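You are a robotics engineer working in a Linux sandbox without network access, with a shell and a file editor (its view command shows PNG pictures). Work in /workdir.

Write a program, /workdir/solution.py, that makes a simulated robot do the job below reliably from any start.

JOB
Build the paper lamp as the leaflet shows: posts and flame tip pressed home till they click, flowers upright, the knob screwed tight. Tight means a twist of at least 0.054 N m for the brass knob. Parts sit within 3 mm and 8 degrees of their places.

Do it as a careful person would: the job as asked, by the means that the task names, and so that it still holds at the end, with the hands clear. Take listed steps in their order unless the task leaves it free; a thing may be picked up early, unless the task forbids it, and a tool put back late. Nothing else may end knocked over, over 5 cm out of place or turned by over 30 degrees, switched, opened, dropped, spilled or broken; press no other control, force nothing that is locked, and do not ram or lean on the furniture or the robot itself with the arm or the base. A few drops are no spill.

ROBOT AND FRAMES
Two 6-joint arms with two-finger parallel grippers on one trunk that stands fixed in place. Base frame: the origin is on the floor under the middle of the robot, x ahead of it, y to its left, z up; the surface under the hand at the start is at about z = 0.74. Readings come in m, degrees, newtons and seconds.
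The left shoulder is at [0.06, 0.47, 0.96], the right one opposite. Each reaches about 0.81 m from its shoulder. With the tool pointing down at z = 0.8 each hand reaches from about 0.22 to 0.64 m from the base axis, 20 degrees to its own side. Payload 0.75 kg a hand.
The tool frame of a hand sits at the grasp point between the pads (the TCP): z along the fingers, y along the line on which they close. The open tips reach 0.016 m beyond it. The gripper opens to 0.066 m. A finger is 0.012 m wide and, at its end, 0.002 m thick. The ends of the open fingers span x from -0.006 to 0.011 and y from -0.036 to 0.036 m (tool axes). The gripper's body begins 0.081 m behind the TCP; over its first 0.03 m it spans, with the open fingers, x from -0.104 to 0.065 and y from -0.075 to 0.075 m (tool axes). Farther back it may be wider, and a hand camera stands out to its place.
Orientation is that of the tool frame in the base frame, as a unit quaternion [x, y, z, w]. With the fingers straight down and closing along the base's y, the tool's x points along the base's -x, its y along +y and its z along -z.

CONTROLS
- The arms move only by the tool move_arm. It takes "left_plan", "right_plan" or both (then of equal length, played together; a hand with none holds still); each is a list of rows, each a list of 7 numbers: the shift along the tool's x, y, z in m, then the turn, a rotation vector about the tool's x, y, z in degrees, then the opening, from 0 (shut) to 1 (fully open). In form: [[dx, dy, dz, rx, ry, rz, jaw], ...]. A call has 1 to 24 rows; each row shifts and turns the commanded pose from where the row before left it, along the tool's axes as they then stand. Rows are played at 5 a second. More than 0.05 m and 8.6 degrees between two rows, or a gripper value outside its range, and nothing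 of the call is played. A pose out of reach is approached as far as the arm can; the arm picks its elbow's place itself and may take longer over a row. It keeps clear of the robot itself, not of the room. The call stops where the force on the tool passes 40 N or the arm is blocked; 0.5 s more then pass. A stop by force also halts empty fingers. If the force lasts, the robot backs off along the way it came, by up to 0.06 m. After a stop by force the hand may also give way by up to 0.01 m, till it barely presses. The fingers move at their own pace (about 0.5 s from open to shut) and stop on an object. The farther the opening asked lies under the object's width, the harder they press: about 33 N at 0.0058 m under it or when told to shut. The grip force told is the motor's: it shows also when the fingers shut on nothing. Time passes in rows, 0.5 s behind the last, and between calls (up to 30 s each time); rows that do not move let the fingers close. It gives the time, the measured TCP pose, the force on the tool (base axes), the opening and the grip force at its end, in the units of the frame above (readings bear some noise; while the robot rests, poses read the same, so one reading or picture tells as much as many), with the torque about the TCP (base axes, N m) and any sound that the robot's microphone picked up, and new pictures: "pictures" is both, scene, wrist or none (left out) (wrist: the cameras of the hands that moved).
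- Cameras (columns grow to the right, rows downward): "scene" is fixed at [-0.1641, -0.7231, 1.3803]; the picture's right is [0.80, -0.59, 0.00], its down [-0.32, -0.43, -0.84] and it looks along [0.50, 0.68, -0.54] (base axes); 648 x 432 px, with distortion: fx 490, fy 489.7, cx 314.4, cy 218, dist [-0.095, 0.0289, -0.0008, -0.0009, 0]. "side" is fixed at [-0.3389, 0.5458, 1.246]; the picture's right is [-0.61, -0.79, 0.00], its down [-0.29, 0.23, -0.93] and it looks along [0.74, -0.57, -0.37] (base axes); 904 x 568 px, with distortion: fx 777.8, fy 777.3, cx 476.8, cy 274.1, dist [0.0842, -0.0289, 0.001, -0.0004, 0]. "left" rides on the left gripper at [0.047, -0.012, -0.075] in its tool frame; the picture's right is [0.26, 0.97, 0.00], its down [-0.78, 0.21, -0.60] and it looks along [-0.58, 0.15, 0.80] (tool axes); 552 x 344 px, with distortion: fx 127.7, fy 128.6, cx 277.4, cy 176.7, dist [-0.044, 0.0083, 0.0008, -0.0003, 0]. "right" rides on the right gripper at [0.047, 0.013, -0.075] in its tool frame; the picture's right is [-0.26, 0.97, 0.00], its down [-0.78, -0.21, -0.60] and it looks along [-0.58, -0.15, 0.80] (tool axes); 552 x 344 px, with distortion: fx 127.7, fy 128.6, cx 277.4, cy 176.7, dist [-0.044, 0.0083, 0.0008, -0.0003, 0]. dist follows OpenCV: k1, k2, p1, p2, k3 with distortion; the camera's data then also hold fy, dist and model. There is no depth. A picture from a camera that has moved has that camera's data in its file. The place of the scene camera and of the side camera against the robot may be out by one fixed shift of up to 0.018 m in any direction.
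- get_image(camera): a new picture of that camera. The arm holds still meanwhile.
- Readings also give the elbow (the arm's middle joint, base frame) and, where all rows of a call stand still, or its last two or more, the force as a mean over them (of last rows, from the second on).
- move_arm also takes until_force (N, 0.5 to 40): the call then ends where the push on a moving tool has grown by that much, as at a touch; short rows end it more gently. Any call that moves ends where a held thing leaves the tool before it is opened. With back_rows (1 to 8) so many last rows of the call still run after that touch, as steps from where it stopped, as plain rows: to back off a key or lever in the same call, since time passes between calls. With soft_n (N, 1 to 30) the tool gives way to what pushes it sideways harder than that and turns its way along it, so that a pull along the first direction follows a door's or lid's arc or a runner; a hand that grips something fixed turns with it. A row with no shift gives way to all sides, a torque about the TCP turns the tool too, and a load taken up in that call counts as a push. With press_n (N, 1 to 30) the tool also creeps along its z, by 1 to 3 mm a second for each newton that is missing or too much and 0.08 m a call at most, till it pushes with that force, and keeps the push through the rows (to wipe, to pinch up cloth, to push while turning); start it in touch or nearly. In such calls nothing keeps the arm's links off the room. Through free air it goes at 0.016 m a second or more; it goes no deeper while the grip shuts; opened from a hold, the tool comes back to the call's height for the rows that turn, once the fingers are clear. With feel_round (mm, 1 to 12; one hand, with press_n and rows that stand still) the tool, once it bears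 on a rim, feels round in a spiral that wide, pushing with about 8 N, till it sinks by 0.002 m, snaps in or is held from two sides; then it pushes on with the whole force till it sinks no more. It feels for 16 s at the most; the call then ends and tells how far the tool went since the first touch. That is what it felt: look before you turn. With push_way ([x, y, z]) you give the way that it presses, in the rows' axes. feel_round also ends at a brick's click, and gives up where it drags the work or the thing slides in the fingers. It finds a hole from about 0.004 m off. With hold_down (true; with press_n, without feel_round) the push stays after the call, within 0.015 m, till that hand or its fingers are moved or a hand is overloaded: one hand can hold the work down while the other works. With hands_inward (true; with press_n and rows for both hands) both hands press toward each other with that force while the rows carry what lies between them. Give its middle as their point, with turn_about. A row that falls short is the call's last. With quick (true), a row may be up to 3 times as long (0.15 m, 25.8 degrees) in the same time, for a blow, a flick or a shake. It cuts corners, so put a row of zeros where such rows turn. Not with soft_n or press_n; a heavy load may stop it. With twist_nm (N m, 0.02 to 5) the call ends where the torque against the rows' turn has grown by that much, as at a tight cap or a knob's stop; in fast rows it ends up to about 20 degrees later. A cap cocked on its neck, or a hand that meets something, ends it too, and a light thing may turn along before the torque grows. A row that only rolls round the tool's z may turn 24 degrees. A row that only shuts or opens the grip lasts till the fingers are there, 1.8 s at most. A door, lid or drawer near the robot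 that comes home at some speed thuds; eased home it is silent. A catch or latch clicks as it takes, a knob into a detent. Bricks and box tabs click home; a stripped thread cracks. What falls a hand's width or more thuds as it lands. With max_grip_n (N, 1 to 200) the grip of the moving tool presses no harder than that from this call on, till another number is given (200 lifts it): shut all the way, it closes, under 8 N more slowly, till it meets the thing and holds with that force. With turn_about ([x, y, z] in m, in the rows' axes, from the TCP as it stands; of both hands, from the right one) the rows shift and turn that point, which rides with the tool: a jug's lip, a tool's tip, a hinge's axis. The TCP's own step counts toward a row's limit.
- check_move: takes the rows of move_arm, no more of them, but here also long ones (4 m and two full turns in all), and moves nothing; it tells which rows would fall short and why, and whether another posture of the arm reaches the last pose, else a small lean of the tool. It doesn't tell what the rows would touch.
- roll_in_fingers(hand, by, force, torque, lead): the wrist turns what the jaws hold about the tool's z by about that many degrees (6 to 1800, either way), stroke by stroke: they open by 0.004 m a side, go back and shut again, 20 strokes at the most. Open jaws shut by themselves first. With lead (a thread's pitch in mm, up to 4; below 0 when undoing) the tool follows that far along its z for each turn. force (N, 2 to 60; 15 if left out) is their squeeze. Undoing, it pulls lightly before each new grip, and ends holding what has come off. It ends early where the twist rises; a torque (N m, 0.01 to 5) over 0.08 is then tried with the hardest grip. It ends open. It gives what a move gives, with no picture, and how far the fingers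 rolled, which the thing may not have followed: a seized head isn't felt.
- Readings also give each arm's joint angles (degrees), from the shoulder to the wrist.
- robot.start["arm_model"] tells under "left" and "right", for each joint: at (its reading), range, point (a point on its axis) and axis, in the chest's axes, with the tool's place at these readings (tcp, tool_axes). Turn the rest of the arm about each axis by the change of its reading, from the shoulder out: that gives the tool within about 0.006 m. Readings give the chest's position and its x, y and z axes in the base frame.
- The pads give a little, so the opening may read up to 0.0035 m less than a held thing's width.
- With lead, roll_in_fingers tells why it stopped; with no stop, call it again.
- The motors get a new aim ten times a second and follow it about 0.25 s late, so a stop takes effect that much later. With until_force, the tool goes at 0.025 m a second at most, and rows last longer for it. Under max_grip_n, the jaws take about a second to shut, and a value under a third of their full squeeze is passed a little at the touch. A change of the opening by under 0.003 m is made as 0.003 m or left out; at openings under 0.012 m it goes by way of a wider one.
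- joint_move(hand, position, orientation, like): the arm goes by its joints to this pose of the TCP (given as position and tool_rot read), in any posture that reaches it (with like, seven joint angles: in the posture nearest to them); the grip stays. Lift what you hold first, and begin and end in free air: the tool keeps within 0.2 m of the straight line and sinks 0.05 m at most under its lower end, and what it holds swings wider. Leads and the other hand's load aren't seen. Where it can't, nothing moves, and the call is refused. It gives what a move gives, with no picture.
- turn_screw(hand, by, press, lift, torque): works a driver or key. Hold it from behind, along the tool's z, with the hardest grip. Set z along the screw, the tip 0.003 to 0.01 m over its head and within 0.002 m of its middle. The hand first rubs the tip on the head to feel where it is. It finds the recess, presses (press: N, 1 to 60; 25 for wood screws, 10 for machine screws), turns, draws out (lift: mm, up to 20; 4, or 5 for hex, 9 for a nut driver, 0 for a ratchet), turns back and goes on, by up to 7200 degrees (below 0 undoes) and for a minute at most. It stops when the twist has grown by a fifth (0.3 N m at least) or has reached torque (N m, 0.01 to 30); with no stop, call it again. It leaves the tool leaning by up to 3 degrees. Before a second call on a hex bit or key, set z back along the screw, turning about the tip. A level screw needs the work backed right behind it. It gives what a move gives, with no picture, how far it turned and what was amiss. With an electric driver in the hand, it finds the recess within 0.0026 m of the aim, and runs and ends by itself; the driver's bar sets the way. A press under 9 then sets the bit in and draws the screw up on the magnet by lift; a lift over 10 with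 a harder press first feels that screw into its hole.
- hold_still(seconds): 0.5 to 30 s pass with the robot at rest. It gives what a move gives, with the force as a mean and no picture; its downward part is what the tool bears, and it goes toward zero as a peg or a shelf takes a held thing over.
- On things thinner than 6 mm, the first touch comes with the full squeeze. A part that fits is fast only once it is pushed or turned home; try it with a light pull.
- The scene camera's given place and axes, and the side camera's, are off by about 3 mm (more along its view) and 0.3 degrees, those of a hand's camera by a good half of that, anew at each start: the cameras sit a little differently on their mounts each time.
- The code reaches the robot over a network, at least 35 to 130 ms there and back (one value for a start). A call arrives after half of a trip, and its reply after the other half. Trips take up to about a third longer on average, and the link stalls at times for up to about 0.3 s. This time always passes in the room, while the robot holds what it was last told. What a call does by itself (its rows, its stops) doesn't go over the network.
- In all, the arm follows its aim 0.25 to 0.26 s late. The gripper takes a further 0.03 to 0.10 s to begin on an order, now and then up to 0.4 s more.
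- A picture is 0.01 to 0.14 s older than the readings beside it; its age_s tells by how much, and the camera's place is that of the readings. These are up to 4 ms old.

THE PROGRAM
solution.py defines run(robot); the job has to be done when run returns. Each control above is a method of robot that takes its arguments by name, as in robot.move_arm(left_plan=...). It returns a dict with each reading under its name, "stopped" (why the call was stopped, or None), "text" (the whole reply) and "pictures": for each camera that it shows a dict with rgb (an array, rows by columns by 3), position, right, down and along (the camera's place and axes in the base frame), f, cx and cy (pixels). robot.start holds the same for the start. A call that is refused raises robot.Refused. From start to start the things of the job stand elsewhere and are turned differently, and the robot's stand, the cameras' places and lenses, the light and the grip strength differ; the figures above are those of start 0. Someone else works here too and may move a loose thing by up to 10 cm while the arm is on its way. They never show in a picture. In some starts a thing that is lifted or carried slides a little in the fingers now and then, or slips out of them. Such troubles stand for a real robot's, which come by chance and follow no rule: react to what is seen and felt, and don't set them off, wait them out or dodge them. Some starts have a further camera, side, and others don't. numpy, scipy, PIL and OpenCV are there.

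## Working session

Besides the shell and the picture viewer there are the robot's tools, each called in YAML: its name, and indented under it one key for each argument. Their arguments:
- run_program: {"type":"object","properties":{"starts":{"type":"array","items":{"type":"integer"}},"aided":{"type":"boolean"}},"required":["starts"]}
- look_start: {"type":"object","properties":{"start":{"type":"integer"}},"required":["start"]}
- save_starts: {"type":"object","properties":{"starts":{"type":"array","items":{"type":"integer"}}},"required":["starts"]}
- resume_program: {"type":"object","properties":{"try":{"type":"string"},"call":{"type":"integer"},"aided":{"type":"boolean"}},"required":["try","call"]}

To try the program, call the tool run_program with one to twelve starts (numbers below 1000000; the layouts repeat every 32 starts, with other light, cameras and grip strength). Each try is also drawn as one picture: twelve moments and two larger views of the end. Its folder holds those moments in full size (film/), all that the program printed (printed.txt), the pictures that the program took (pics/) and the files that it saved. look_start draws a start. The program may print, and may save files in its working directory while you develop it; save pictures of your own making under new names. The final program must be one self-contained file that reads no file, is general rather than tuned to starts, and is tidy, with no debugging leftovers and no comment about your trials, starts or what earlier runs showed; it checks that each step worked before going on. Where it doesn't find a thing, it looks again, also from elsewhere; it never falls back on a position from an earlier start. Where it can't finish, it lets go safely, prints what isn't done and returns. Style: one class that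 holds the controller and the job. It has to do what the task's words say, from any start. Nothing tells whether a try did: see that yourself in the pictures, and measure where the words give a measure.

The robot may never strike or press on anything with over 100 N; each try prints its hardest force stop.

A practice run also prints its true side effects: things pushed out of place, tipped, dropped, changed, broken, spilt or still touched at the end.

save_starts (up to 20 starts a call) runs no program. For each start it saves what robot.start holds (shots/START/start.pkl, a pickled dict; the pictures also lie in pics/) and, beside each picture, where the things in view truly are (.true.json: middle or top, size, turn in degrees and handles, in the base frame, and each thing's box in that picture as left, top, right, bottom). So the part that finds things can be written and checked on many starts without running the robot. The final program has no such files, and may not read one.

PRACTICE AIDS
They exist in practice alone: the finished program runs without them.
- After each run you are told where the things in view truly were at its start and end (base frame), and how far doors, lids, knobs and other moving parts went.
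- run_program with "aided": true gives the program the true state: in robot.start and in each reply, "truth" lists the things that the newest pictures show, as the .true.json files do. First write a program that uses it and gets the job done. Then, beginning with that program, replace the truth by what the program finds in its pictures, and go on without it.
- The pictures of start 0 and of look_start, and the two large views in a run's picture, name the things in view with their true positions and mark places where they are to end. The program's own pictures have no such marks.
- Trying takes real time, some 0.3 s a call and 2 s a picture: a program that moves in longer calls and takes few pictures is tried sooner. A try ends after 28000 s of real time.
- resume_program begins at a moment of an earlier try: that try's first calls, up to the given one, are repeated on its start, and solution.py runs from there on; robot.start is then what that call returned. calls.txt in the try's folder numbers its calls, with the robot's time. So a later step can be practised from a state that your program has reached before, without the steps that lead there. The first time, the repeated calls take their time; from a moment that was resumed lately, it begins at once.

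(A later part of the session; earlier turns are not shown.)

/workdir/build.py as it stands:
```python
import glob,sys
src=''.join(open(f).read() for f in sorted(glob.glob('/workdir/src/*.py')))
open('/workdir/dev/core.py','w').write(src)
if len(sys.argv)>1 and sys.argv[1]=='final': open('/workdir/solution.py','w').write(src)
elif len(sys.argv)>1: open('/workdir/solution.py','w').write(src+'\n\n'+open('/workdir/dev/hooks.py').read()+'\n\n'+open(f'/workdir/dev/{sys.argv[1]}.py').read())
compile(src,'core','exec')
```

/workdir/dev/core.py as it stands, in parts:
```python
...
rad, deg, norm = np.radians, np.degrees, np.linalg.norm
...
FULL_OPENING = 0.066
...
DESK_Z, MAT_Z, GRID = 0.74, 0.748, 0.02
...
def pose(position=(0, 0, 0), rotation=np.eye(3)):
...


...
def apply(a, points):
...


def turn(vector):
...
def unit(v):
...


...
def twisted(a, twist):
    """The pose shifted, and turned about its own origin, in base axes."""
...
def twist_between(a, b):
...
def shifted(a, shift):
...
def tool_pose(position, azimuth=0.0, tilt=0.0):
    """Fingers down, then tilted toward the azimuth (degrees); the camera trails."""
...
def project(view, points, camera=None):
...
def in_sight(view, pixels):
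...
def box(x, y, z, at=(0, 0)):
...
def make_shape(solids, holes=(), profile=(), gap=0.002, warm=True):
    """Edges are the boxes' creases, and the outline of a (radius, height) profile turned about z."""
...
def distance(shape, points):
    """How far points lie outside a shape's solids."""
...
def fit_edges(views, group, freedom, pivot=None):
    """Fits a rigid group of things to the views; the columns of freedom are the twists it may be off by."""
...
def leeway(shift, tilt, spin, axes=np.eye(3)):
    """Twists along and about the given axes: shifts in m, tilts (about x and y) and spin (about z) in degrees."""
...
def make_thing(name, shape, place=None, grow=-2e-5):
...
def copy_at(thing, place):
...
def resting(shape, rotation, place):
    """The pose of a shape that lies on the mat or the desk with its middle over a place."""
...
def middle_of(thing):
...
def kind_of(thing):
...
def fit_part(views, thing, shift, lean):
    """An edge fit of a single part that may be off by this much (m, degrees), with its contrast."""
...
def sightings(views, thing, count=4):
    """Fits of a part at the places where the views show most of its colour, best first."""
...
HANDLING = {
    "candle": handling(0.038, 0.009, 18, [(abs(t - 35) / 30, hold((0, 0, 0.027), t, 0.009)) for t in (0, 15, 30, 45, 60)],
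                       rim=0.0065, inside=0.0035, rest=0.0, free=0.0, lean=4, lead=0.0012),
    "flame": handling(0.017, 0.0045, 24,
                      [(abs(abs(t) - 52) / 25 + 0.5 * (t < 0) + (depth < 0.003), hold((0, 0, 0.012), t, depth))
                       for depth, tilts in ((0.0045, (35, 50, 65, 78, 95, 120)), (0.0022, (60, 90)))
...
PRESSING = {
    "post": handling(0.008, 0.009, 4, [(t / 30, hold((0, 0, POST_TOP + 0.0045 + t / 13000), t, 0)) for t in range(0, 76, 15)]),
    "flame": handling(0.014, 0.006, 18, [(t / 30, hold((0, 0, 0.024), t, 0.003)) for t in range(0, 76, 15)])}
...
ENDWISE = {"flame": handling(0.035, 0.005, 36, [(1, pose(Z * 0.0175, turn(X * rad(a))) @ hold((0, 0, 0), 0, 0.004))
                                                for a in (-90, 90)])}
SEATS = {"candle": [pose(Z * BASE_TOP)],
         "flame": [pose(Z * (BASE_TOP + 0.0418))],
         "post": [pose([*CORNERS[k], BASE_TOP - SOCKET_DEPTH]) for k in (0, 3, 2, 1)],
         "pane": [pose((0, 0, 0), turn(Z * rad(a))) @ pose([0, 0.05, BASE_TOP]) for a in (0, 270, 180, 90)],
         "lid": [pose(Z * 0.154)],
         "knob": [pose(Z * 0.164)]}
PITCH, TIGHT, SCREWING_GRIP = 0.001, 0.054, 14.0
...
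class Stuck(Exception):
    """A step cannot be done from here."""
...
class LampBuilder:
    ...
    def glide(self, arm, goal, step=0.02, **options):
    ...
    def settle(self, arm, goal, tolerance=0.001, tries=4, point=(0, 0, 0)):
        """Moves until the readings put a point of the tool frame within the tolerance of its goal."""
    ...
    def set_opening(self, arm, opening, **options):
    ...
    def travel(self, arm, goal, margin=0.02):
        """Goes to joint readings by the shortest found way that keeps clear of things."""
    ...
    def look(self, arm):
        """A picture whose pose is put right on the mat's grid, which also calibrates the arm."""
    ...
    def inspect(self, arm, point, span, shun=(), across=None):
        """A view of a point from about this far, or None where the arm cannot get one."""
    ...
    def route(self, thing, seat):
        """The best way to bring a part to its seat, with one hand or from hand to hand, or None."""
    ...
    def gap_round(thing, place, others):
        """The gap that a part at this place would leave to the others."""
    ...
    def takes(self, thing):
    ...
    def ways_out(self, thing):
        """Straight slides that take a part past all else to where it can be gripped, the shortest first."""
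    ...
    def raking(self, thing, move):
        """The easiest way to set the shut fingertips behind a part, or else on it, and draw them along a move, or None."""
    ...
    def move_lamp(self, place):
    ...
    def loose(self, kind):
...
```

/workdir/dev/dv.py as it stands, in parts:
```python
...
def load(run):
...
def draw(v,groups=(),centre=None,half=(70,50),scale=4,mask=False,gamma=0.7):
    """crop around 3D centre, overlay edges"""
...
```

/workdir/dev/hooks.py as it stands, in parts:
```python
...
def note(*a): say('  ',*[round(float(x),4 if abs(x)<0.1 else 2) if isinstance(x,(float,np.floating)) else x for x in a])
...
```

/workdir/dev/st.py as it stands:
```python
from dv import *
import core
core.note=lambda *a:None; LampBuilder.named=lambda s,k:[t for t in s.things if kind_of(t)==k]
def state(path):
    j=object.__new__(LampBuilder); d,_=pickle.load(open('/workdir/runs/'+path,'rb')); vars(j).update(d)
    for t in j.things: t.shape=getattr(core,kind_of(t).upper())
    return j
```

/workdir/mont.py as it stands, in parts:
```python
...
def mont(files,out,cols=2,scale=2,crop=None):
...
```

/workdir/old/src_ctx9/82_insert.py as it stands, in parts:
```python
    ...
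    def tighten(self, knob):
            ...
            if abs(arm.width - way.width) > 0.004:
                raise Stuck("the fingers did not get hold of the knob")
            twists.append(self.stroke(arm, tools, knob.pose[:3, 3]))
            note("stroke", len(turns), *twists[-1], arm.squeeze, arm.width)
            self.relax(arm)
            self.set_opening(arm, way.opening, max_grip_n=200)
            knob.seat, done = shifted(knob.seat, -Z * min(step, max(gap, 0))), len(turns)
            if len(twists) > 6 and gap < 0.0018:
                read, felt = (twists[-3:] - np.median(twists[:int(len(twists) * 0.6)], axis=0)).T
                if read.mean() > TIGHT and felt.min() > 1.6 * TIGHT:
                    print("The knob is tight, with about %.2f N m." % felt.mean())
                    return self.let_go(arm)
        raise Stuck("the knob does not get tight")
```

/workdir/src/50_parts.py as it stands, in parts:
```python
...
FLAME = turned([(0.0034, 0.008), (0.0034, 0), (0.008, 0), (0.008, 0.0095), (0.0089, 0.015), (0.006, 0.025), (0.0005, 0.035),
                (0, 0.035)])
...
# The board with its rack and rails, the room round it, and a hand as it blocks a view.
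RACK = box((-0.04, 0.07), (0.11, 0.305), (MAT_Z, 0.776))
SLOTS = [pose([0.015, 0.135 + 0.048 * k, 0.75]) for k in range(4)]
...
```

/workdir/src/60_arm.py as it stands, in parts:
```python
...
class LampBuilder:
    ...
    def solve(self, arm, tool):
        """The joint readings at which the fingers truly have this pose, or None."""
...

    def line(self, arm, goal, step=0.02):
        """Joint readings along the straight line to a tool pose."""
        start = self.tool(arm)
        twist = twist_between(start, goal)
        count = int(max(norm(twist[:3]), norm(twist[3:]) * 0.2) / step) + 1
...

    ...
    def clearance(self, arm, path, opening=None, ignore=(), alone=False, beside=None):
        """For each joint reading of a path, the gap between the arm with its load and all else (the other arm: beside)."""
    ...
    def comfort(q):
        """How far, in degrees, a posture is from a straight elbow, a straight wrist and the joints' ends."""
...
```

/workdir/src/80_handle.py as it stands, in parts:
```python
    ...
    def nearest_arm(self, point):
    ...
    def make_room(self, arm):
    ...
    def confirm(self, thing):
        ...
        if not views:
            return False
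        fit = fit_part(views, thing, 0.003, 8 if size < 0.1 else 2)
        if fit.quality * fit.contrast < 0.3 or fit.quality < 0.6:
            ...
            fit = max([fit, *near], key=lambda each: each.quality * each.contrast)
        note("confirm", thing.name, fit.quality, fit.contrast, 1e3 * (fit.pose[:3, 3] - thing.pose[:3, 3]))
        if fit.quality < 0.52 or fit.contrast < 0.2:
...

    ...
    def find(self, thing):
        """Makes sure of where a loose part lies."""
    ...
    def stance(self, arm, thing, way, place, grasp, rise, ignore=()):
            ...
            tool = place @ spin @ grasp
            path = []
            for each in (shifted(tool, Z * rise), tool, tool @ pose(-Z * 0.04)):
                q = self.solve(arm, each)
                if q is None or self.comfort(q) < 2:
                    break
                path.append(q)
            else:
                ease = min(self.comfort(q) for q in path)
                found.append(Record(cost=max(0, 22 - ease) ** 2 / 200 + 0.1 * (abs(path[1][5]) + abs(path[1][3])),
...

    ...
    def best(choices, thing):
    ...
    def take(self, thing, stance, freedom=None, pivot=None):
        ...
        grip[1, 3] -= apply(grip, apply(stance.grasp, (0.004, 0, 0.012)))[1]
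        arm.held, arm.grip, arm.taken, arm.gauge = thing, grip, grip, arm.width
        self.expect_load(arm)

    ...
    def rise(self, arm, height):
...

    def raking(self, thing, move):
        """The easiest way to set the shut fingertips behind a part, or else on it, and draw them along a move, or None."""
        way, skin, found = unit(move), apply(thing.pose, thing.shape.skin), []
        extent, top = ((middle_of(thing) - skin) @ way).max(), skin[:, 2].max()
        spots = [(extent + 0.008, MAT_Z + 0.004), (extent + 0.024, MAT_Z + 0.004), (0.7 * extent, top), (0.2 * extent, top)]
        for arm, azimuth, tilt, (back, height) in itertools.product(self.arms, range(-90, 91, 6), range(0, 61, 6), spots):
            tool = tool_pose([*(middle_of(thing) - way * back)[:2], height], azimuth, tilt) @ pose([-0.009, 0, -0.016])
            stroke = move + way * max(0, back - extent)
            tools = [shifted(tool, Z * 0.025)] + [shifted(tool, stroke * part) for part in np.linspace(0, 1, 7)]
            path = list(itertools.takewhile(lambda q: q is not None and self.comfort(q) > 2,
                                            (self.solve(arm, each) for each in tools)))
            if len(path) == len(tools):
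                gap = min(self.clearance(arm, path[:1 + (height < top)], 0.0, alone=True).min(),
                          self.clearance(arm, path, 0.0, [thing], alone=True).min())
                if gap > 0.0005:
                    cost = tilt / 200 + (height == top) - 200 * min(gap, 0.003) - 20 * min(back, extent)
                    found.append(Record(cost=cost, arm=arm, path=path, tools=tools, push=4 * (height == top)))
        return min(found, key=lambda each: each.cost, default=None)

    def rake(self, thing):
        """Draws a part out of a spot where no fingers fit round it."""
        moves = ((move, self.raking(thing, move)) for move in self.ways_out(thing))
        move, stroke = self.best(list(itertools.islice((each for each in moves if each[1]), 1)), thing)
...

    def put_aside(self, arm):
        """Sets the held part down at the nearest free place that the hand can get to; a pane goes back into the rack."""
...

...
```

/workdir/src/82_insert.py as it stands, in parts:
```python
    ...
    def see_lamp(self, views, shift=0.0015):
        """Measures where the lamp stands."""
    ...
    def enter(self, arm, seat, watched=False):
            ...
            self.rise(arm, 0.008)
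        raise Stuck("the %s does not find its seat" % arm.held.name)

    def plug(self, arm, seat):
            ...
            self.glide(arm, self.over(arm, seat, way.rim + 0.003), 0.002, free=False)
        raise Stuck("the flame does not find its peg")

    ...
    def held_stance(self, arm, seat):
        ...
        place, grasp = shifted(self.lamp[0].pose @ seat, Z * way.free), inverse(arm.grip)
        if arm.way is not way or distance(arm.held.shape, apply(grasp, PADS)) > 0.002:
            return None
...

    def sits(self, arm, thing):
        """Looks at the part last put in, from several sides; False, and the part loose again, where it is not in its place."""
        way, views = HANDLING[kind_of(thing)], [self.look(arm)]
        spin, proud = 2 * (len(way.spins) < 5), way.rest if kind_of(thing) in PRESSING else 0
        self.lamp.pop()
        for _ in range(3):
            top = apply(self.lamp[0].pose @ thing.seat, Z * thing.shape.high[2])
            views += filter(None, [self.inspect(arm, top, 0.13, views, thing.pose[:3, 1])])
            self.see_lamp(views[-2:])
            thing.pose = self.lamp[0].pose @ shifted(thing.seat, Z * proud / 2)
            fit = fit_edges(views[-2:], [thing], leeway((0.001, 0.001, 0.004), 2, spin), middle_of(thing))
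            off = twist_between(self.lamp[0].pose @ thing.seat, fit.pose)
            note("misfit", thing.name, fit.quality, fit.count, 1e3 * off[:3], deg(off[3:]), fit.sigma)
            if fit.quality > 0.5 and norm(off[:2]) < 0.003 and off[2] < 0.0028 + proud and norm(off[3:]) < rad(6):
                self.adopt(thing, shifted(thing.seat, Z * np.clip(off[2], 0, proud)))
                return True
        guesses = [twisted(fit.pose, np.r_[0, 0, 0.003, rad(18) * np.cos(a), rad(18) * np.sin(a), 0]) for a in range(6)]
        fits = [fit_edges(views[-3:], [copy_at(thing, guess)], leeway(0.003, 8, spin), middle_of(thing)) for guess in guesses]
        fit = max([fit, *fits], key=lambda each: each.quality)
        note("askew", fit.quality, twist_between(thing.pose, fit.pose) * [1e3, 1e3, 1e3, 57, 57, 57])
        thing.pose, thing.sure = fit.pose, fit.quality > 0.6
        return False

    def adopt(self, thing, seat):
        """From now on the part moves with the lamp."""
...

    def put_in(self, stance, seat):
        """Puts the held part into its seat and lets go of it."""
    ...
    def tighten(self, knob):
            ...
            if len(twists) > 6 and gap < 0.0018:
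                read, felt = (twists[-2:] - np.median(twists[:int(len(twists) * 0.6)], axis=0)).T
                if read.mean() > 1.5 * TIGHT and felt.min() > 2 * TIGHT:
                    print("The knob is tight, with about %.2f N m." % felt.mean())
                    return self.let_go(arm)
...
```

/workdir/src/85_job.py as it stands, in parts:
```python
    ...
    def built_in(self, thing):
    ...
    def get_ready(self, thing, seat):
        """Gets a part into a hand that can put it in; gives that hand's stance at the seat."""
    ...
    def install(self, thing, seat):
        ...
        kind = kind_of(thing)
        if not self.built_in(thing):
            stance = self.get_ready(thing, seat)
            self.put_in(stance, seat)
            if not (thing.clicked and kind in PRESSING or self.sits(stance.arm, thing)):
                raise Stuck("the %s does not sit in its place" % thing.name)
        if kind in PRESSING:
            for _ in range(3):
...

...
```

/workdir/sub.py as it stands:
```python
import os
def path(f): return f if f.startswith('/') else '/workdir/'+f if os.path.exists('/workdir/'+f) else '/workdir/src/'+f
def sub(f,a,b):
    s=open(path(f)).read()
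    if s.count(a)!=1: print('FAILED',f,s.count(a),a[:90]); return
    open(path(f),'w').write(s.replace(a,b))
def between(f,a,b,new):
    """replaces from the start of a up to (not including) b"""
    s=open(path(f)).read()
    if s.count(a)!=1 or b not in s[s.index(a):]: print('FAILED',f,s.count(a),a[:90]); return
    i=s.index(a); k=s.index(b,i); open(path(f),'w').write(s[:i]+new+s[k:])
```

```bash
cd /workdir && grep -h "misfit" runs/03[12]_start*/log.txt | sed 's/.*misfit //' | awk '{k=$1; q=($2 ~ /^[0-9]$/)?$3:$2; a[k]=a[k]" "q} END{for(k in a) print k, a[k]}' | cut -c1-420; cd dev; cat > t_ch.py <<'E'
from st import *
b=state('032_start9/state_02.pkl'); f=b.loose('flame')[0]; seat=SEATS['flame'][0]
print(b.left.errors[12:], 1e3*middle_of(f), f.pose[:3,2], [1e3*middle_of(k) for k in b.loose('knob')])
for site in ((0,0),(-0.086,0),(-0.086,-0.033)):
    b.move_lamp(pose([*site,MAT_Z]))
    for (x,y,az) in ((16,101,172),(13,84,200),(11,100,150),(15,76,170),(12,93,110)):
        f.pose=resting(FLAME,turn(Z*rad(az))@turn(Y*rad(86)),np.array([x,y])*1e-3)
        t=time.time(); r=b.route(f,seat); tk=b.takes(f)
        rk=None
        if not tk:
            for n,m in enumerate(b.ways_out(f)):
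                rk=b.raking(f,m)
                if rk or n>8: break
        print(site,(x,y,az),'gap %.1f'%(1e3*b.gap_round(f,f.pose,[b.board,*b.things])),'route',r and round(r.cost,1),'takes',[(s.arm.side[0],round(s.cost,1),s.way is ENDWISE['flame']) for s in tk[:3]],'rake',rk and (1e3*m,rk.arm.side,round(rk.cost,2),rk.push),'%.0fs'%(time.time()-t))
E
python3 t_ch.py
```

```text
flame  0.73 0.64
lid  0.86 0.81 0.8 0.9 0.89 0.79 0.89 0.88 0.78 0.84 0.84 0.78 0.86
candle  0.89 0.8 0.82 0.85 0.85 0.78 0.85 0.84 0.85 0.81 0.83 0.9 0.75 0.84 0.87 0.85
knob  0.79 0.89 0.82 0.8 0.84 0.88 0.86 0.77 0.92 0.81 0.89 0.82 0.84
post  0.85
pane  0.94 0.91 0.95 0.94 0.96 0.82 0.9 0.91 0.83 0.91 0.95 0.94 0.97 0.92 0.97 0.96 0.97 0.89 0.97 0.9 0.97 0.88 0.92 0.85 0.92 0.92 0.91 0.98 0.94 0.88 0.9 0.88 0.96 0.97 0.98 0.97 0.91 0.89 0.95 0.83 0.99 0.9 0.97 0.94 0.95 0.92 0.95 0.95 0.93 0.81 0.82 0.85 0.97 0.92 0.94 0.92
[-0.58 -0.06 -0.00] [  17.49  104.43  757.36] [-0.97  0.21  0.14] [array([-166.40,  172.41,  752.73])]
(0, 0) (16, 101, 172) gap 0.5 route None takes [] rake (array([-120.00,    0.00,    0.00]), 'left', np.float64(0.35), np.int64(4)) 6s
(0, 0) (13, 84, 200) gap 10.0 route None takes [] rake (array([-120.00,    0.00,    0.00]), 'left', np.float64(0.34), np.int64(4)) 6s
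(0, 0) (11, 100, 150) gap 0.8 route None takes [] rake (array([-120.00,    0.00,    0.00]), 'left', np.float64(0.34), np.int64(4)) 6s
(0, 0) (15, 76, 170) gap -0.7 route None takes [] rake (array([-115.91,   31.06,    0.00]), 'left', np.float64(0.57), np.int64(4)) 5s
(0, 0) (12, 93, 110) gap 0.4 route None takes [] rake (array([-120.00,    0.00,    0.00]), 'left', np.float64(0.39), np.int64(4)) 7s
(-0.086, 0) (16, 101, 172) gap 0.5 route None takes [] rake (array([ 20.00, -34.64,   0.00]), 'left', np.float64(0.97), np.int64(4)) 12s
(-0.086, 0) (13, 84, 200) gap 12.5 route 2.7 takes [('l', np.float64(2.2), False)] rake None 1s
(-0.086, 0) (11, 100, 150) gap 0.8 route None takes [] rake (array([ 20.00, -34.64,   0.00]), 'left', np.float64(1.03), np.int64(4)) 13s
(-0.086, 0) (15, 76, 170) gap 22.0 route None takes [] rake (array([-115.91,   31.06,    0.00]), 'left', np.float64(0.54), np.int64(4)) 39s
(-0.086, 0) (12, 93, 110) gap 0.4 route None takes [] rake (array([ -0.00, -40.00,   0.00]), 'left', np.float64(0.83), np.int64(4)) 8s
(-0.086, -0.033) (16, 101, 172) gap 0.5 route None takes [] rake (array([-34.64, -20.00,   0.00]), 'left', np.float64(0.66), np.int64(4)) 8s
(-0.086, -0.033) (13, 84, 200) gap 12.5 route 2.2 takes [('l', np.float64(1.8), False), ('l', np.float64(2.2), False)] rake None 1s
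(-0.086, -0.033) (11, 100, 150) gap 0.8 route None takes [] rake (array([-34.64, -20.00,   0.00]), 'left', np.float64(0.55), np.int64(4)) 8s
(-0.086, -0.033) (15, 76, 170) gap 25.7 route None takes [] rake (array([ 40.00,   0.00,   0.00]), 'left', np.float64(0.7), np.int64(4)) 6s
(-0.086, -0.033) (12, 93, 110) gap 0.4 route None takes [] rake (array([-34.64, -20.00,   0.00]), 'left', np.float64(0.46), np.int64(4)) 8s
```

```bash
cd /workdir && cat > /tmp/p.py <<'E'
from sub import *
between('80_handle.py','    def raking(self','    def rake(self','''    def raking(self, thing, move):
        """The easiest way to set the shut fingertips behind a part, or else on it, and draw them along a move, or None."""
        way, skin, found = unit(move), apply(thing.pose, thing.shape.skin), []
        extent, top = ((middle_of(thing) - skin) @ way).max(), skin[:, 2].max()
        spots = [(extent + back, aside, MAT_Z + height) for back, height in ((0.008, 0.004), (0.024, 0.004), (0.016, 0.009))
                 for aside in (0, -0.004, 0.004, -0.008, 0.008)] + [(0.5 * extent, 0, top)]
        for (back, aside, height), arm in itertools.product(spots, self.arms):
            point = np.append((middle_of(thing) - way * back + np.cross(Z, way) * aside)[:2], height)
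            for azimuth, tilt in itertools.product(range(-90, 91, 6), range(0, 61, 6)):
                tool = tool_pose(point, azimuth, tilt) @ pose([-0.009, 0, -0.016])
                stroke = move + way * max(0, back - extent)
                tools = [shifted(tool, Z * 0.025)] + [shifted(tool, stroke * part) for part in np.linspace(0, 1, 7)]
                path = self.easy_path(arm, tools)
                if path:
                    gap = min(self.clearance(arm, path[:1 + (height < top)], 0.0, alone=True).min(),
                              self.clearance(arm, path, 0.0, [thing], alone=True).min())
                    if gap > 0.0005:
                        cost = tilt / 200 + 3 * (height == top) - 200 * min(gap, 0.003) + 80 * abs(aside)
                        found.append(Record(cost=cost, arm=arm, path=path, tools=tools, push=4 * (height == top), spot=(back-extent,aside,height-MAT_Z,azimuth,tilt,gap)))
        return min(found, key=lambda each: each.cost, default=None)

''')
sub('80_handle.py','''            path = []
            for each in (shifted(tool, Z * rise), tool, tool @ pose(-Z * 0.04)):
                q = self.solve(arm, each)
                if q is None or self.comfort(q) < 2:
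                    break
                path.append(q)
            else:
''','''            path = self.easy_path(arm, [shifted(tool, Z * rise), tool, tool @ pose(-Z * 0.04)])
            if path:
''')
sub('60_arm.py','''    def line(self, arm''','''    def easy_path(self, arm, tools):
        """Joint readings for all of these tool poses, or None where one is at the end of the arm's reach."""
        path = []
        for tool in tools:
            path.append(self.solve(arm, tool))
            if path[-1] is None or self.comfort(path[-1]) < 2:
                return None
        return path

    def line(self, arm''')
E
PYTHONPATH=/workdir python3 /tmp/p.py && python3 build.py full && cd dev && cat > t_ch.py <<'E'
from st import *
b=state('032_start9/state_02.pkl'); f=b.loose('flame')[0]; seat=SEATS['flame'][0]
for site in ((0,0),):
    b.move_lamp(pose([*site,MAT_Z]))
    for (x,y,az) in ((16,101,172),(13,84,200),(11,100,150),(15,76,170),(12,93,110),(11,102,340)):
        f.pose=resting(FLAME,turn(Z*rad(az))@turn(Y*rad(86)),np.array([x,y])*1e-3)
        for n,m in enumerate(b.ways_out(f)):
            t=time.time(); rk=b.raking(f,m)
            print(site,(x,y,az),1e3*m,rk and (rk.arm.side,round(rk.cost,2),np.array(rk.spot)*[1e3,1e3,1e3,1,1,1e3]),'%.0fs'%(time.time()-t))
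            if n>1: break
E
python3 t_ch.py
```

```text
(0, 0) (16, 101, 172) [-120.00    0.00    0.00] ('left', np.float64(2.61), array([-9.26,  0.00, 17.91, 30.00, 42.00,  3.55])) 20s
(0, 0) (13, 84, 200) [-120.00    0.00    0.00] ('left', np.float64(2.61), array([-9.57,  0.00, 17.91, 18.00, 42.00,  4.52])) 17s
(0, 0) (11, 100, 150) [-120.00    0.00    0.00] ('left', np.float64(2.58), array([-9.56,  0.00, 17.91, 30.00, 36.00,  3.08])) 20s
(0, 0) (15, 76, 170) [-115.91   31.06    0.00] ('left', np.float64(2.85), array([-9.14,  0.00, 17.91, 24.00, 36.00,  1.64])) 15s
(0, 0) (15, 76, 170) [-120.00    0.00    0.00] ('left', np.float64(2.58), array([-9.34,  0.00, 17.91, 24.00, 36.00,  3.20])) 16s
(0, 0) (12, 93, 110) [-120.00    0.00    0.00] ('left', np.float64(2.58), array([-6.74,  0.00, 17.91, 30.00, 36.00,  7.81])) 20s
(0, 0) (11, 102, 340) [-120.00    0.00    0.00] ('left', np.float64(2.64), array([-8.29,  0.00, 17.91, 18.00, 48.00,  3.31])) 22s
(0, 0) (11, 102, 340) [-115.91  -31.06    0.00] ('left', np.float64(2.94), array([-7.29,  0.00, 17.91, 18.00, 48.00,  1.52])) 22s
```

```bash
cd /workdir/dev && grep -n "def tool_pose" -A8 ../src/20_geom.py; grep -n "def hand_spheres" -B1 -A22 ../src/*.py | cut -d- -f3- | cut -c1-170; cat > t_ch2.py <<'E'
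from st import *
b=state('032_start9/state_02.pkl'); f=b.loose('flame')[0]; arm=b.left
for (x,y,az) in ((16,101,172),(13,84,200),(11,102,340)):
    f.pose=resting(FLAME,turn(Z*rad(az))@turn(Y*rad(86)),np.array([x,y])*1e-3)
    way=-X; ext=((middle_of(f)-apply(f.pose,FLAME.skin))@way).max()
    for back,h in ((0.006,0.012),(0.012,0.009),(0.012,0.005)):
        out=[];t=time.time()
        for aside in (0,0.004):
          p=np.append((middle_of(f)-way*(ext+back)+np.cross(Z,way)*aside)[:2],MAT_Z+h)
          for a,tl,roll in itertools.product(range(-30,61,10),range(10,71,10),range(-90,91,30)):
            tool=tool_pose(p,a,tl)@pose((0,0,0),turn(Z*rad(roll)))@pose([-0.009 if roll==0 else -0.0045,0,-0.016])
            path=b.easy_path(arm,[tool,shifted(tool,Z*0.025),shifted(tool,way*0.03),shifted(tool,way*0.06)])
            if path:
                g=min(b.clearance(arm,path[:2],0.0,alone=True).min(),b.clearance(arm,path,0.0,[f],alone=True).min())
                out.append((round(g*1e3,1),aside*1e3,a,tl,roll))
        print((x,y,az),back,h,[tuple(map(float,o)) for o in sorted(out)[::-1][:4]],'%.0fs'%(time.time()-t))
E
python3 t_ch2.py
```

```text
53:def tool_pose(position, azimuth=0.0, tilt=0.0):
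54-    """Fingers down, then tilted toward the azimuth (degrees); the camera trails."""
55-    return pose(position, turn(Z * rad(azimuth)) @ turn(-Y * rad(tilt)) @ np.diag([-1.0, 1.0, -1.0]))
56-
57-
58-def chain(side, q):
59-    """The tool's pose, the joints' axes and a point on each axis."""
60-    s, shoulder = MIRROR[side], SHOULDER[side]
61-    waist = turn(Z * s * q[0])
@functools.lru_cache(None)
../src/20_geom.py:112:def hand_spheres(opening):
    """Rows of centre and radius that fill the hand, in its tool frame, with a margin that grows toward the wrist."""
    along = np.linspace(0, 1, 13)[:, None] ** 1.7
    finger = np.vstack([np.array([tip, 1.2, 14.8, 1.4]) * (1 - along) + np.array([root, 15.5, -55, 10.5]) * along
                        for tip, root in ((0.6, -13), (8.1, 21))] + [(-8, 16, -72, 13), (8, 16, -72, 13)])
    finger[:, 1] += 500 * opening
    body = [np.linspace((x, -64, -90, 14), (x, 64, -90, 14), 9) for x in (-9, 13)]
    body += [[(54, y, -82, 17), (40, y, -98, 14), (-88, y, -118, 24), (-60, y, -118, 24)] for y in (-10, 10)]
    body.append(np.linspace((0, 0, -122, 34), (0, 0, -200, 38), 4))
    balls = 1e-3 * np.vstack([finger, finger * [1, -1, 1, 1], *body])
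    balls[:, 3] += 0.04 * (0.015 - balls[:, 2])
    return balls
(16, 101, 172) 0.006 0.012 [(-3.9, 0.0, 20.0, 50.0, 0.0), (-4.2, 4.0, 20.0, 50.0, 0.0), (-5.3, 4.0, 20.0, 50.0, 60.0), (-5.5, 4.0, 20.0, 50.0, -30.0)] 3s
(16, 101, 172) 0.012 0.009 [(-7.4, 4.0, 20.0, 50.0, 0.0), (-7.4, 0.0, 20.0, 50.0, 0.0), (-8.3, 4.0, 20.0, 50.0, 60.0), (-8.3, 0.0, 20.0, 50.0, 60.0)] 3s
(16, 101, 172) 0.012 0.005 [(-9.3, 4.0, 20.0, 40.0, 60.0), (-11.1, 4.0, -10.0, 50.0, 90.0), (-11.2, 4.0, 20.0, 50.0, 0.0), (-11.2, 0.0, 20.0, 50.0, 0.0)] 2s
(13, 84, 200) 0.006 0.012 [(0.3, 4.0, 20.0, 40.0, 60.0), (0.3, 0.0, 20.0, 40.0, -30.0), (0.1, 4.0, 10.0, 40.0, 60.0), (-0.6, 4.0, 20.0, 40.0, -30.0)] 2s
(13, 84, 200) 0.012 0.009 [(-0.2, 4.0, 10.0, 40.0, 60.0), (-1.0, 0.0, 20.0, 40.0, -30.0), (-3.0, 4.0, 20.0, 40.0, -30.0), (-3.8, 0.0, 10.0, 40.0, 60.0)] 2s
(13, 84, 200) 0.012 0.005 [(-2.8, 4.0, 10.0, 40.0, 60.0), (-4.1, 4.0, 10.0, 30.0, 60.0), (-4.3, 0.0, 20.0, 40.0, -30.0), (-4.6, 4.0, 20.0, 40.0, -30.0)] 2s
(11, 102, 340) 0.006 0.012 [(-1.5, 4.0, 30.0, 40.0, -30.0), (-1.9, 0.0, 20.0, 50.0, 0.0), (-2.3, 4.0, 20.0, 50.0, 0.0), (-2.5, 0.0, 30.0, 40.0, 0.0)] 3s
(11, 102, 340) 0.012 0.009 [(-6.4, 0.0, 20.0, 50.0, 0.0), (-7.0, 4.0, 20.0, 50.0, 0.0), (-8.3, 4.0, 20.0, 50.0, 60.0), (-8.3, 0.0, 20.0, 50.0, 60.0)] 2s
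(11, 102, 340) 0.012 0.005 [(-10.0, 0.0, 20.0, 50.0, 0.0), (-10.3, 4.0, 20.0, 40.0, 60.0), (-10.4, 4.0, 0.0, 50.0, 90.0), (-10.8, 4.0, 20.0, 50.0, 30.0)] 2s
```

```bash
cd /workdir && cat > /tmp/p.py <<'E'
from sub import *
between('80_handle.py','    def raking(self','    def put_aside(self','''    def raking(self, thing, move):
        """The easiest way to draw a part along a move, or None: the shut fingertips behind it, or else astride its top."""
        way, skin, found = unit(move), apply(thing.pose, thing.shape.skin), []
        extent, top = ((middle_of(thing) - skin) @ way).max(), skin[:, 2].max() - 0.001
        spots = [(extent + 0.008, MAT_Z + 0.004, 0.0), (extent + 0.024, MAT_Z + 0.004, 0.0), (extent + 0.014, MAT_Z + 0.009, 0.0),
                 (0.3 * extent, top, 0.009), (0.3 * extent, top, 0.006), (0.3 * extent, top + 0.002, 0.003)]
        for rank, (back, height, opening) in enumerate(spots):
            for arm, azimuth, tilt in itertools.product(self.arms, range(-90, 91, 6), range(0, 61, 6)):
                tool = tool_pose([*(middle_of(thing) - way * back)[:2], height], azimuth, tilt) @ pose([-0.009, 0, -0.016])
                stroke = move + way * max(0, back - extent)
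                tools = [shifted(tool, Z * 0.025)] + [shifted(tool, stroke * part) for part in np.linspace(0, 1, 7)]
                path = self.easy_path(arm, tools)
                if path:
                    gap = min(self.clearance(arm, path[:1 + (back > extent)], opening, alone=True).min(),
                              self.clearance(arm, path, opening, [thing], alone=True).min())
                    if gap > 0:
                        cost = tilt / 200 - 200 * min(gap, 0.003) + 50 * opening * abs(tool[:3, 1] @ thing.pose[:3, 2])
                        found.append(Record(cost=cost, arm=arm, path=path, tools=tools, opening=opening, spot=(rank, azimuth, tilt, gap)))
            if found:
                return min(found, key=lambda each: each.cost)
        return None

    def rake(self, thing):
        """Draws a part out of a spot where no fingers fit round it."""
        moves = ((move, self.raking(thing, move)) for move in self.ways_out(thing))
        move, stroke = self.best(list(itertools.islice((each for each in moves if each[1]), 1)), thing)
        arm, tools = stroke.arm, stroke.tools
        note("rake", 1e3 * move, arm.side, stroke.cost, stroke.spot)
        self.make_room(arm)
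        self.set_opening(arm, stroke.opening)
        self.travel(arm, stroke.path[0])
        self.look(arm)
        self.glide(arm, shifted(tools[1], Z * 0.008), 0.004)
        self.settle(arm, shifted(tools[1], Z * 0.008), 0.0012)
        for tool in tools[1:]:
            self.glide(arm, tool, 0.004, push=-Z * 3.0 * (stroke.opening > 0))
            note("raked", 1e3 * twist_between(tool, self.tool(arm))[:3], arm.width)
            self.look(arm)
        thing.pose, thing.sure = shifted(thing.pose, move), False
        self.rise(arm, 0.04)
        self.set_opening(arm, FULL_OPENING / 2)
        self.find(thing)

''')
E
PYTHONPATH=/workdir python3 /tmp/p.py && python3 build.py full && cd dev && sed -i 's/np.array(rk.spot)\*\[1e3,1e3,1e3,1,1,1e3\]/np.array(rk.spot)*[1,1,1,1e3]/; s/(11,102,340))/(11,102,340),(11,106,46))/; s/if n>1: break/if rk or n>3: break/' t_ch.py && python3 t_ch.py
```

```text
(0, 0) (16, 101, 172) [-120.00    0.00    0.00] ('left', np.float64(0.46), array([  3.00,  24.00,  48.00,   0.10])) 4s
(0, 0) (13, 84, 200) [-120.00    0.00    0.00] ('left', np.float64(-0.39), array([  3.00,  24.00,  36.00,   4.95])) 4s
(0, 0) (11, 100, 150) [-120.00    0.00    0.00] ('left', np.float64(0.36), array([  3.00,  18.00,  54.00,   1.20])) 5s
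(0, 0) (15, 76, 170) [-115.91   31.06    0.00] ('left', np.float64(0.2), array([ 4.00, -6.00, 54.00,  0.44])) 5s
(0, 0) (12, 93, 110) [-120.00    0.00    0.00] ('left', np.float64(0.02), array([  3.00,  30.00,  36.00,   6.78])) 5s
(0, 0) (11, 102, 340) [-120.00    0.00    0.00] ('left', np.float64(0.32), array([  4.00,  18.00,  54.00,   0.67])) 6s
(0, 0) (11, 106, 46) [-120.00    0.00    0.00] None 10s
(0, 0) (11, 106, 46) [-115.91  -31.06    0.00] None 10s
```

```bash
cd /workdir/dev && cat > t_rack.py <<'E'
from dv import *
V=load('032_start9'); ims=[]
R=make_thing('rack',make_shape([RACK]),np.eye(4))
c=np.array([-0.03,0.115,0.765]); ks=sorted(range(10,len(V)),key=lambda k:norm(V[k].pose[:3,3]-c)+(0 if in_sight(V[k],project(V[k],c[None]))[0]>0.5 else 1))
print(ks[:12])
for k in [ks[0],ks[3],ks[6],ks[10]]:
    v=V[k]; v.blockers=[b for b in v.blockers if b.name!='board']
    ims.append(draw(v,[[R]],c,(100,70),4))
mont(ims,'/workdir/pics/a.png',2,1)
E
python3 t_rack.py
```

```text
[47, 23, 39, 31, 48, 53, 32, 37, 29, 24, 40, 49]
```

View /workdir/pics/a.png

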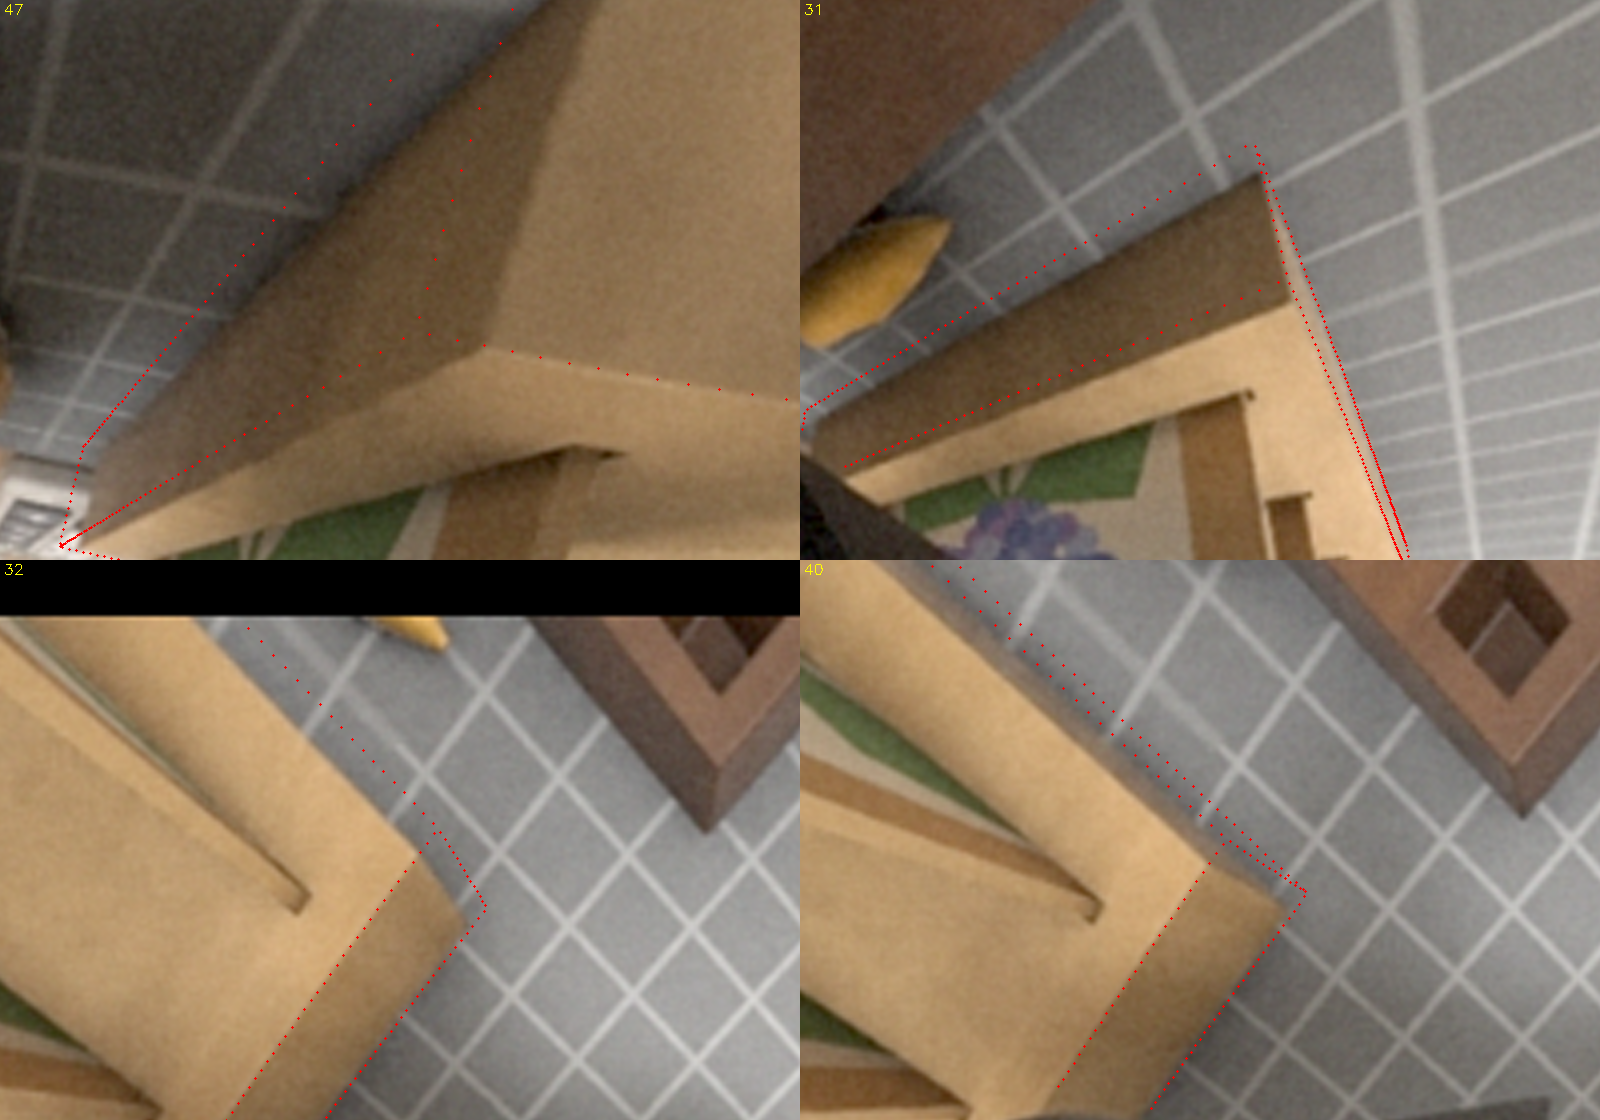

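```bash
cd /workdir/dev && cat > t_rack.py <<'E'
from dv import *
views=[]
for run in ('032_start9','032_start12','032_start13','032_start14'):
    V=load(run); views+=[v for v in V[:70] if v.pose[1,3]>0.05 and v.held is None][::3][:8]
for v in views: v.blockers=[b for b in v.blockers if b.name!='board']
dims=np.array([-0.04,0.07,0.115,0.299,0.776])
def q(d):
    R=make_thing('rack',make_shape([box(d[:2],d[2:4],(MAT_Z,d[4]))]),np.eye(4))
    return fit_edges(views,[R],leeway(1e-5,0,0)).quality
for k in range(5):
    print(k,[(round(1e3*(dims[k]+s)),round(q(dims+np.eye(5)[k]*s),3)) for s in np.arange(-0.003,0.0031,0.001)])
E
python3 t_rack.py
```

```text
0 [(-43, 0.343), (-42, 0.398), (-41, 0.559), (-40, 0.825), (-39, 0.72), (-38, 0.47), (-37, 0.411)]
1 [(67, 0.796), (68, 0.805), (69, 0.81), (70, 0.825), (71, 0.829), (72, 0.805), (73, 0.793)]
2 [(112, 0.646), (113, 0.644), (114, 0.674), (115, 0.825), (116, 0.786), (117, 0.67), (118, 0.655)]
3 [(296, 0.793), (297, 0.802), (298, 0.803), (299, 0.825), (300, 0.856), (301, 0.839), (302, 0.804)]
4 [(773, 0.609), (774, 0.644), (775, 0.776), (776, 0.825), (777, 0.732), (778, 0.663), (779, 0.626)]
```

```bash
cd /workdir && grep -h "\] *confirm" runs/03[12]_start*/log.txt | sed 's/.*confirm //' | awk '{k=$1; q=($2 ~ /^[0-9]$/)?$3:$2; a[k]=a[k]" "q} END{for(k in a) print k, a[k]}' | cut -c1-400; cat > /tmp/p.py <<'E'
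from sub import *
sub('50_parts.py','(0.11, 0.305), (MAT_Z, 0.776))','(0.115, 0.3), (MAT_Z, 0.776))')
between('80_handle.py','        fit = fit_part(views, thing, 0.003, 8 if size','        note("confirm"','''        lean = 8 if size < 0.1 else 2
        fit = fit_part(views, thing, 0.003, lean)
        if fit.quality * fit.contrast < 0.3 or fit.quality < 0.85:
            near = [each for each in sightings(views, thing, 2)
                    if norm(apply(each.pose, thing.shape.middle) - middle_of(thing)) < 0.05]
            fit = max([fit, *near], key=lambda each: (each.quality + 0.05 * (each is fit)) * each.contrast)
        fit = fit_part(views, copy_at(thing, fit.pose), 0.002, lean)
''')
between('82_insert.py','    def sits(self','    def adopt(self','''    def sits(self, arm, thing):
        """Looks at the part last put in, from several sides; False, and the part loose again, where it is not in its place."""
        way, views = HANDLING[kind_of(thing)], [self.look(arm)]
        spin, proud = 2 * (len(way.spins) < 5), way.rest if kind_of(thing) in PRESSING else 0
        self.lamp.pop()
        for _ in range(3):
            top = apply(self.lamp[0].pose @ thing.seat, Z * thing.shape.high[2])
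            views += filter(None, [self.inspect(arm, top, 0.13, views, thing.pose[:3, 1])])
            self.see_lamp(views[-2:])
            thing.pose = self.lamp[0].pose @ shifted(thing.seat, Z * proud / 2)
            fit = fit_edges(views[-2:], [thing], leeway((0.001, 0.001, 0.004), 2, spin), middle_of(thing))
            for angle in range(6 * (fit.quality < 0.75)):
                guess = twisted(thing.pose, np.r_[0, 0, 0.003, rad(18) * np.cos(angle), rad(18) * np.sin(angle), 0])
                askew = fit_edges(views[-2:], [copy_at(thing, guess)], leeway(0.003, 8, spin), middle_of(thing))
                fit = askew if askew.quality > fit.quality + 0.08 and askew.count > fit.count else fit
            off = twist_between(self.lamp[0].pose @ thing.seat, fit.pose)
            note("misfit", thing.name, fit.quality, fit.count, 1e3 * off[:3], deg(off[3:]), fit.sigma)
            if fit.quality > 0.5 and norm(off[:2]) < 0.003 and off[2] < 0.0028 + proud and norm(off[3:]) < rad(6):
                self.adopt(thing, shifted(thing.seat, Z * np.clip(off[2], 0, proud)))
                return True
        thing.pose, thing.sure = fit.pose, fit.quality > 0.6
        return False

''')
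sub('82_insert.py','''                read, felt = (twists[-2:] - np.median(twists[:int(len(twists) * 0.6)], axis=0)).T
                if read.mean() > 1.5 * TIGHT and felt.min() > 2 * TIGHT:
                    print("The knob is tight, with about %.2f N m." % felt.mean())''','''                read, felt = (twists[-3:] - np.median(twists[:int(len(twists) * 0.6)], axis=0)).T
                if read[1:].mean() > TIGHT and felt[1:].min() > 1.6 * TIGHT and felt.mean() > 1.9 * TIGHT:
                    print("The knob is tight, with about %.2f N m." % felt[1:].mean())''')
sub('85_job.py','''        if not self.built_in(thing):
            stance = self.get_ready(thing, seat)
            self.put_in(stance, seat)
            if not (thing.clicked and kind in PRESSING or self.sits(stance.arm, thing)):
                raise Stuck("the %s does not sit in its place" % thing.name)
''','''        if self.built_in(thing):
            arm = self.nearest_arm(middle_of(thing))
            self.make_room(arm)
        else:
            stance = self.get_ready(thing, seat)
            arm = stance.arm
            self.put_in(stance, seat)
        if not (thing.clicked and kind in PRESSING or self.sits(arm, thing)):
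            raise Stuck("the %s does not sit in its place" % thing.name)
''')
# re-take after failing to seat
sub('82_insert.py','''        raise Stuck("the %s does not find its seat" % arm.held.name)''','''        arm.awry = not watched
        raise Stuck("the %s does not find its seat" % arm.held.name)''')
sub('82_insert.py','''        raise Stuck("the flame does not find its peg")''','''        arm.awry = True
        raise Stuck("the flame does not find its peg")''')
sub('82_insert.py','''        if arm.way is not way or distance(''','''        if arm.way is not way or arm.awry or distance(''')
sub('80_handle.py','''        arm.held, arm.grip, arm.taken, arm.gauge = thing, grip, grip, arm.width''','''        arm.held, arm.grip, arm.taken, arm.gauge, arm.awry = thing, grip, grip, arm.width, False''')
E
PYTHONPATH=/workdir python3 /tmp/p.py && python3 build.py full && cd dev && sed -i 's/for (x,y,az) in .*:/for (x,y,az) in ((16,105,172),(13,84,200),(11,104,150),(15,76,170),(12,93,110),(11,106,340)):/' t_ch.py && sed -i "s/^b=state(\(.*\)); f=/b=state(\1); b.board=make_thing('board',BOARD,np.eye(4)); f=/" t_ch.py && python3 t_ch.py; grep -n "RESUME" -A12 hooks.py | head -40
```

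```text
lid  0.85 0.81 0.8 0.85 0.86 0.77 0.87 0.27 0.86 0.88 0.78 0.76 0.83 0.75 0.84
flame  0.99 0.98 0.9 1.0 0.98 0.98 0.92 0.96 1.0 0.99 0.95 0.99 1.0 0.91 0.0 0.84 0.0 0.9 0.0 0.61 0.0 0.67 0.0 0.9 0.0 0.83 0.0 0.88 0.0 0.89 0.0 0.95 0.0 0.91 0.93 0.99 0.99 0.99 0.96 0.89 0.98 0.96 0.75 0.98 0.81 0.0 0.92 0.0 0.8 0.0 0.86 0.0 0.86
candle  0.88 0.77 0.92 0.8 0.91 0.93 0.85 0.94 0.81 0.82 0.87 0.91 0.8 0.79 0.87 0.93
knob  0.69 0.86 0.82 0.78 0.14 0.92 0.77 0.79 0.72 0.83 0.83 0.84 0.77 0.73 0.72 0.82 0.73 0.82 0.86 0.65 0.8 0.89
(0, 0) (16, 105, 172) [-120.00    0.00    0.00] ('left', np.float64(0.27), array([  3.00,  18.00,  48.00,   0.82])) 5s
(0, 0) (13, 84, 200) [-120.00    0.00    0.00] ('left', np.float64(-0.39), array([  3.00,  24.00,  36.00,   4.95])) 5s
(0, 0) (11, 104, 150) [-120.00    0.00    0.00] ('left', np.float64(0.2), array([  3.00,  30.00,  48.00,   2.15])) 6s
(0, 0) (15, 76, 170) [-115.91   31.06    0.00] ('left', np.float64(0.11), array([  4.00, -12.00,  60.00,   1.02])) 6s
(0, 0) (12, 93, 110) [-120.00    0.00    0.00] ('left', np.float64(0.02), array([  3.00,  30.00,  36.00,  10.38])) 5s
(0, 0) (11, 106, 340) [-120.00    0.00    0.00] ('left', np.float64(0.49), array([  3.00,  18.00,  54.00,   0.29])) 6s
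44:        if globals().get('RESUME'):
45:            j=J[0]=object.__new__(LampBuilder); d,CALLS[0]=pickle.load(open('/workdir/runs/'+RESUME,'rb')); vars(j).update(d); j.robot=Spy(robot)
46-            for a in j.arms: a.way=getattr(a,'way',HANDLING['candle'])
47-            for t in j.things: t.clicked=getattr(t,'clicked',False)
48-            for t in j.things: t.shape=globals()[kind_of(t).upper()]
49-        else: j=J[0]=LampBuilder(Spy(robot))
50-        try: fn(j)
51-        except Exception: say(traceback.format_exc()); print(traceback.format_exc()[-100:])
52-        pickle.dump(VIEWS,open('views.pkl','wb')); pickle.dump(MOVES,open('moves.pkl','wb'))
53-    return run
54-def save(j,tag):
55-    r=j.robot; j.robot=None; rp=j.reply; j.reply={k:v for k,v in rp.items() if k!='pictures'}
56-    masks=[a.masks for a in j.arms]
57-    for a in j.arms: a.masks={}
```

```bash
cd /workdir && sed -i "s/            for t in j.things: t.shape=globals()\[kind_of(t).upper()\]/            for t in [*j.things,j.board]: t.shape=globals()[kind_of(t).upper()]/" dev/hooks.py && python3 build.py full && python3 -c "import solution"
```

```text
(no output)
```

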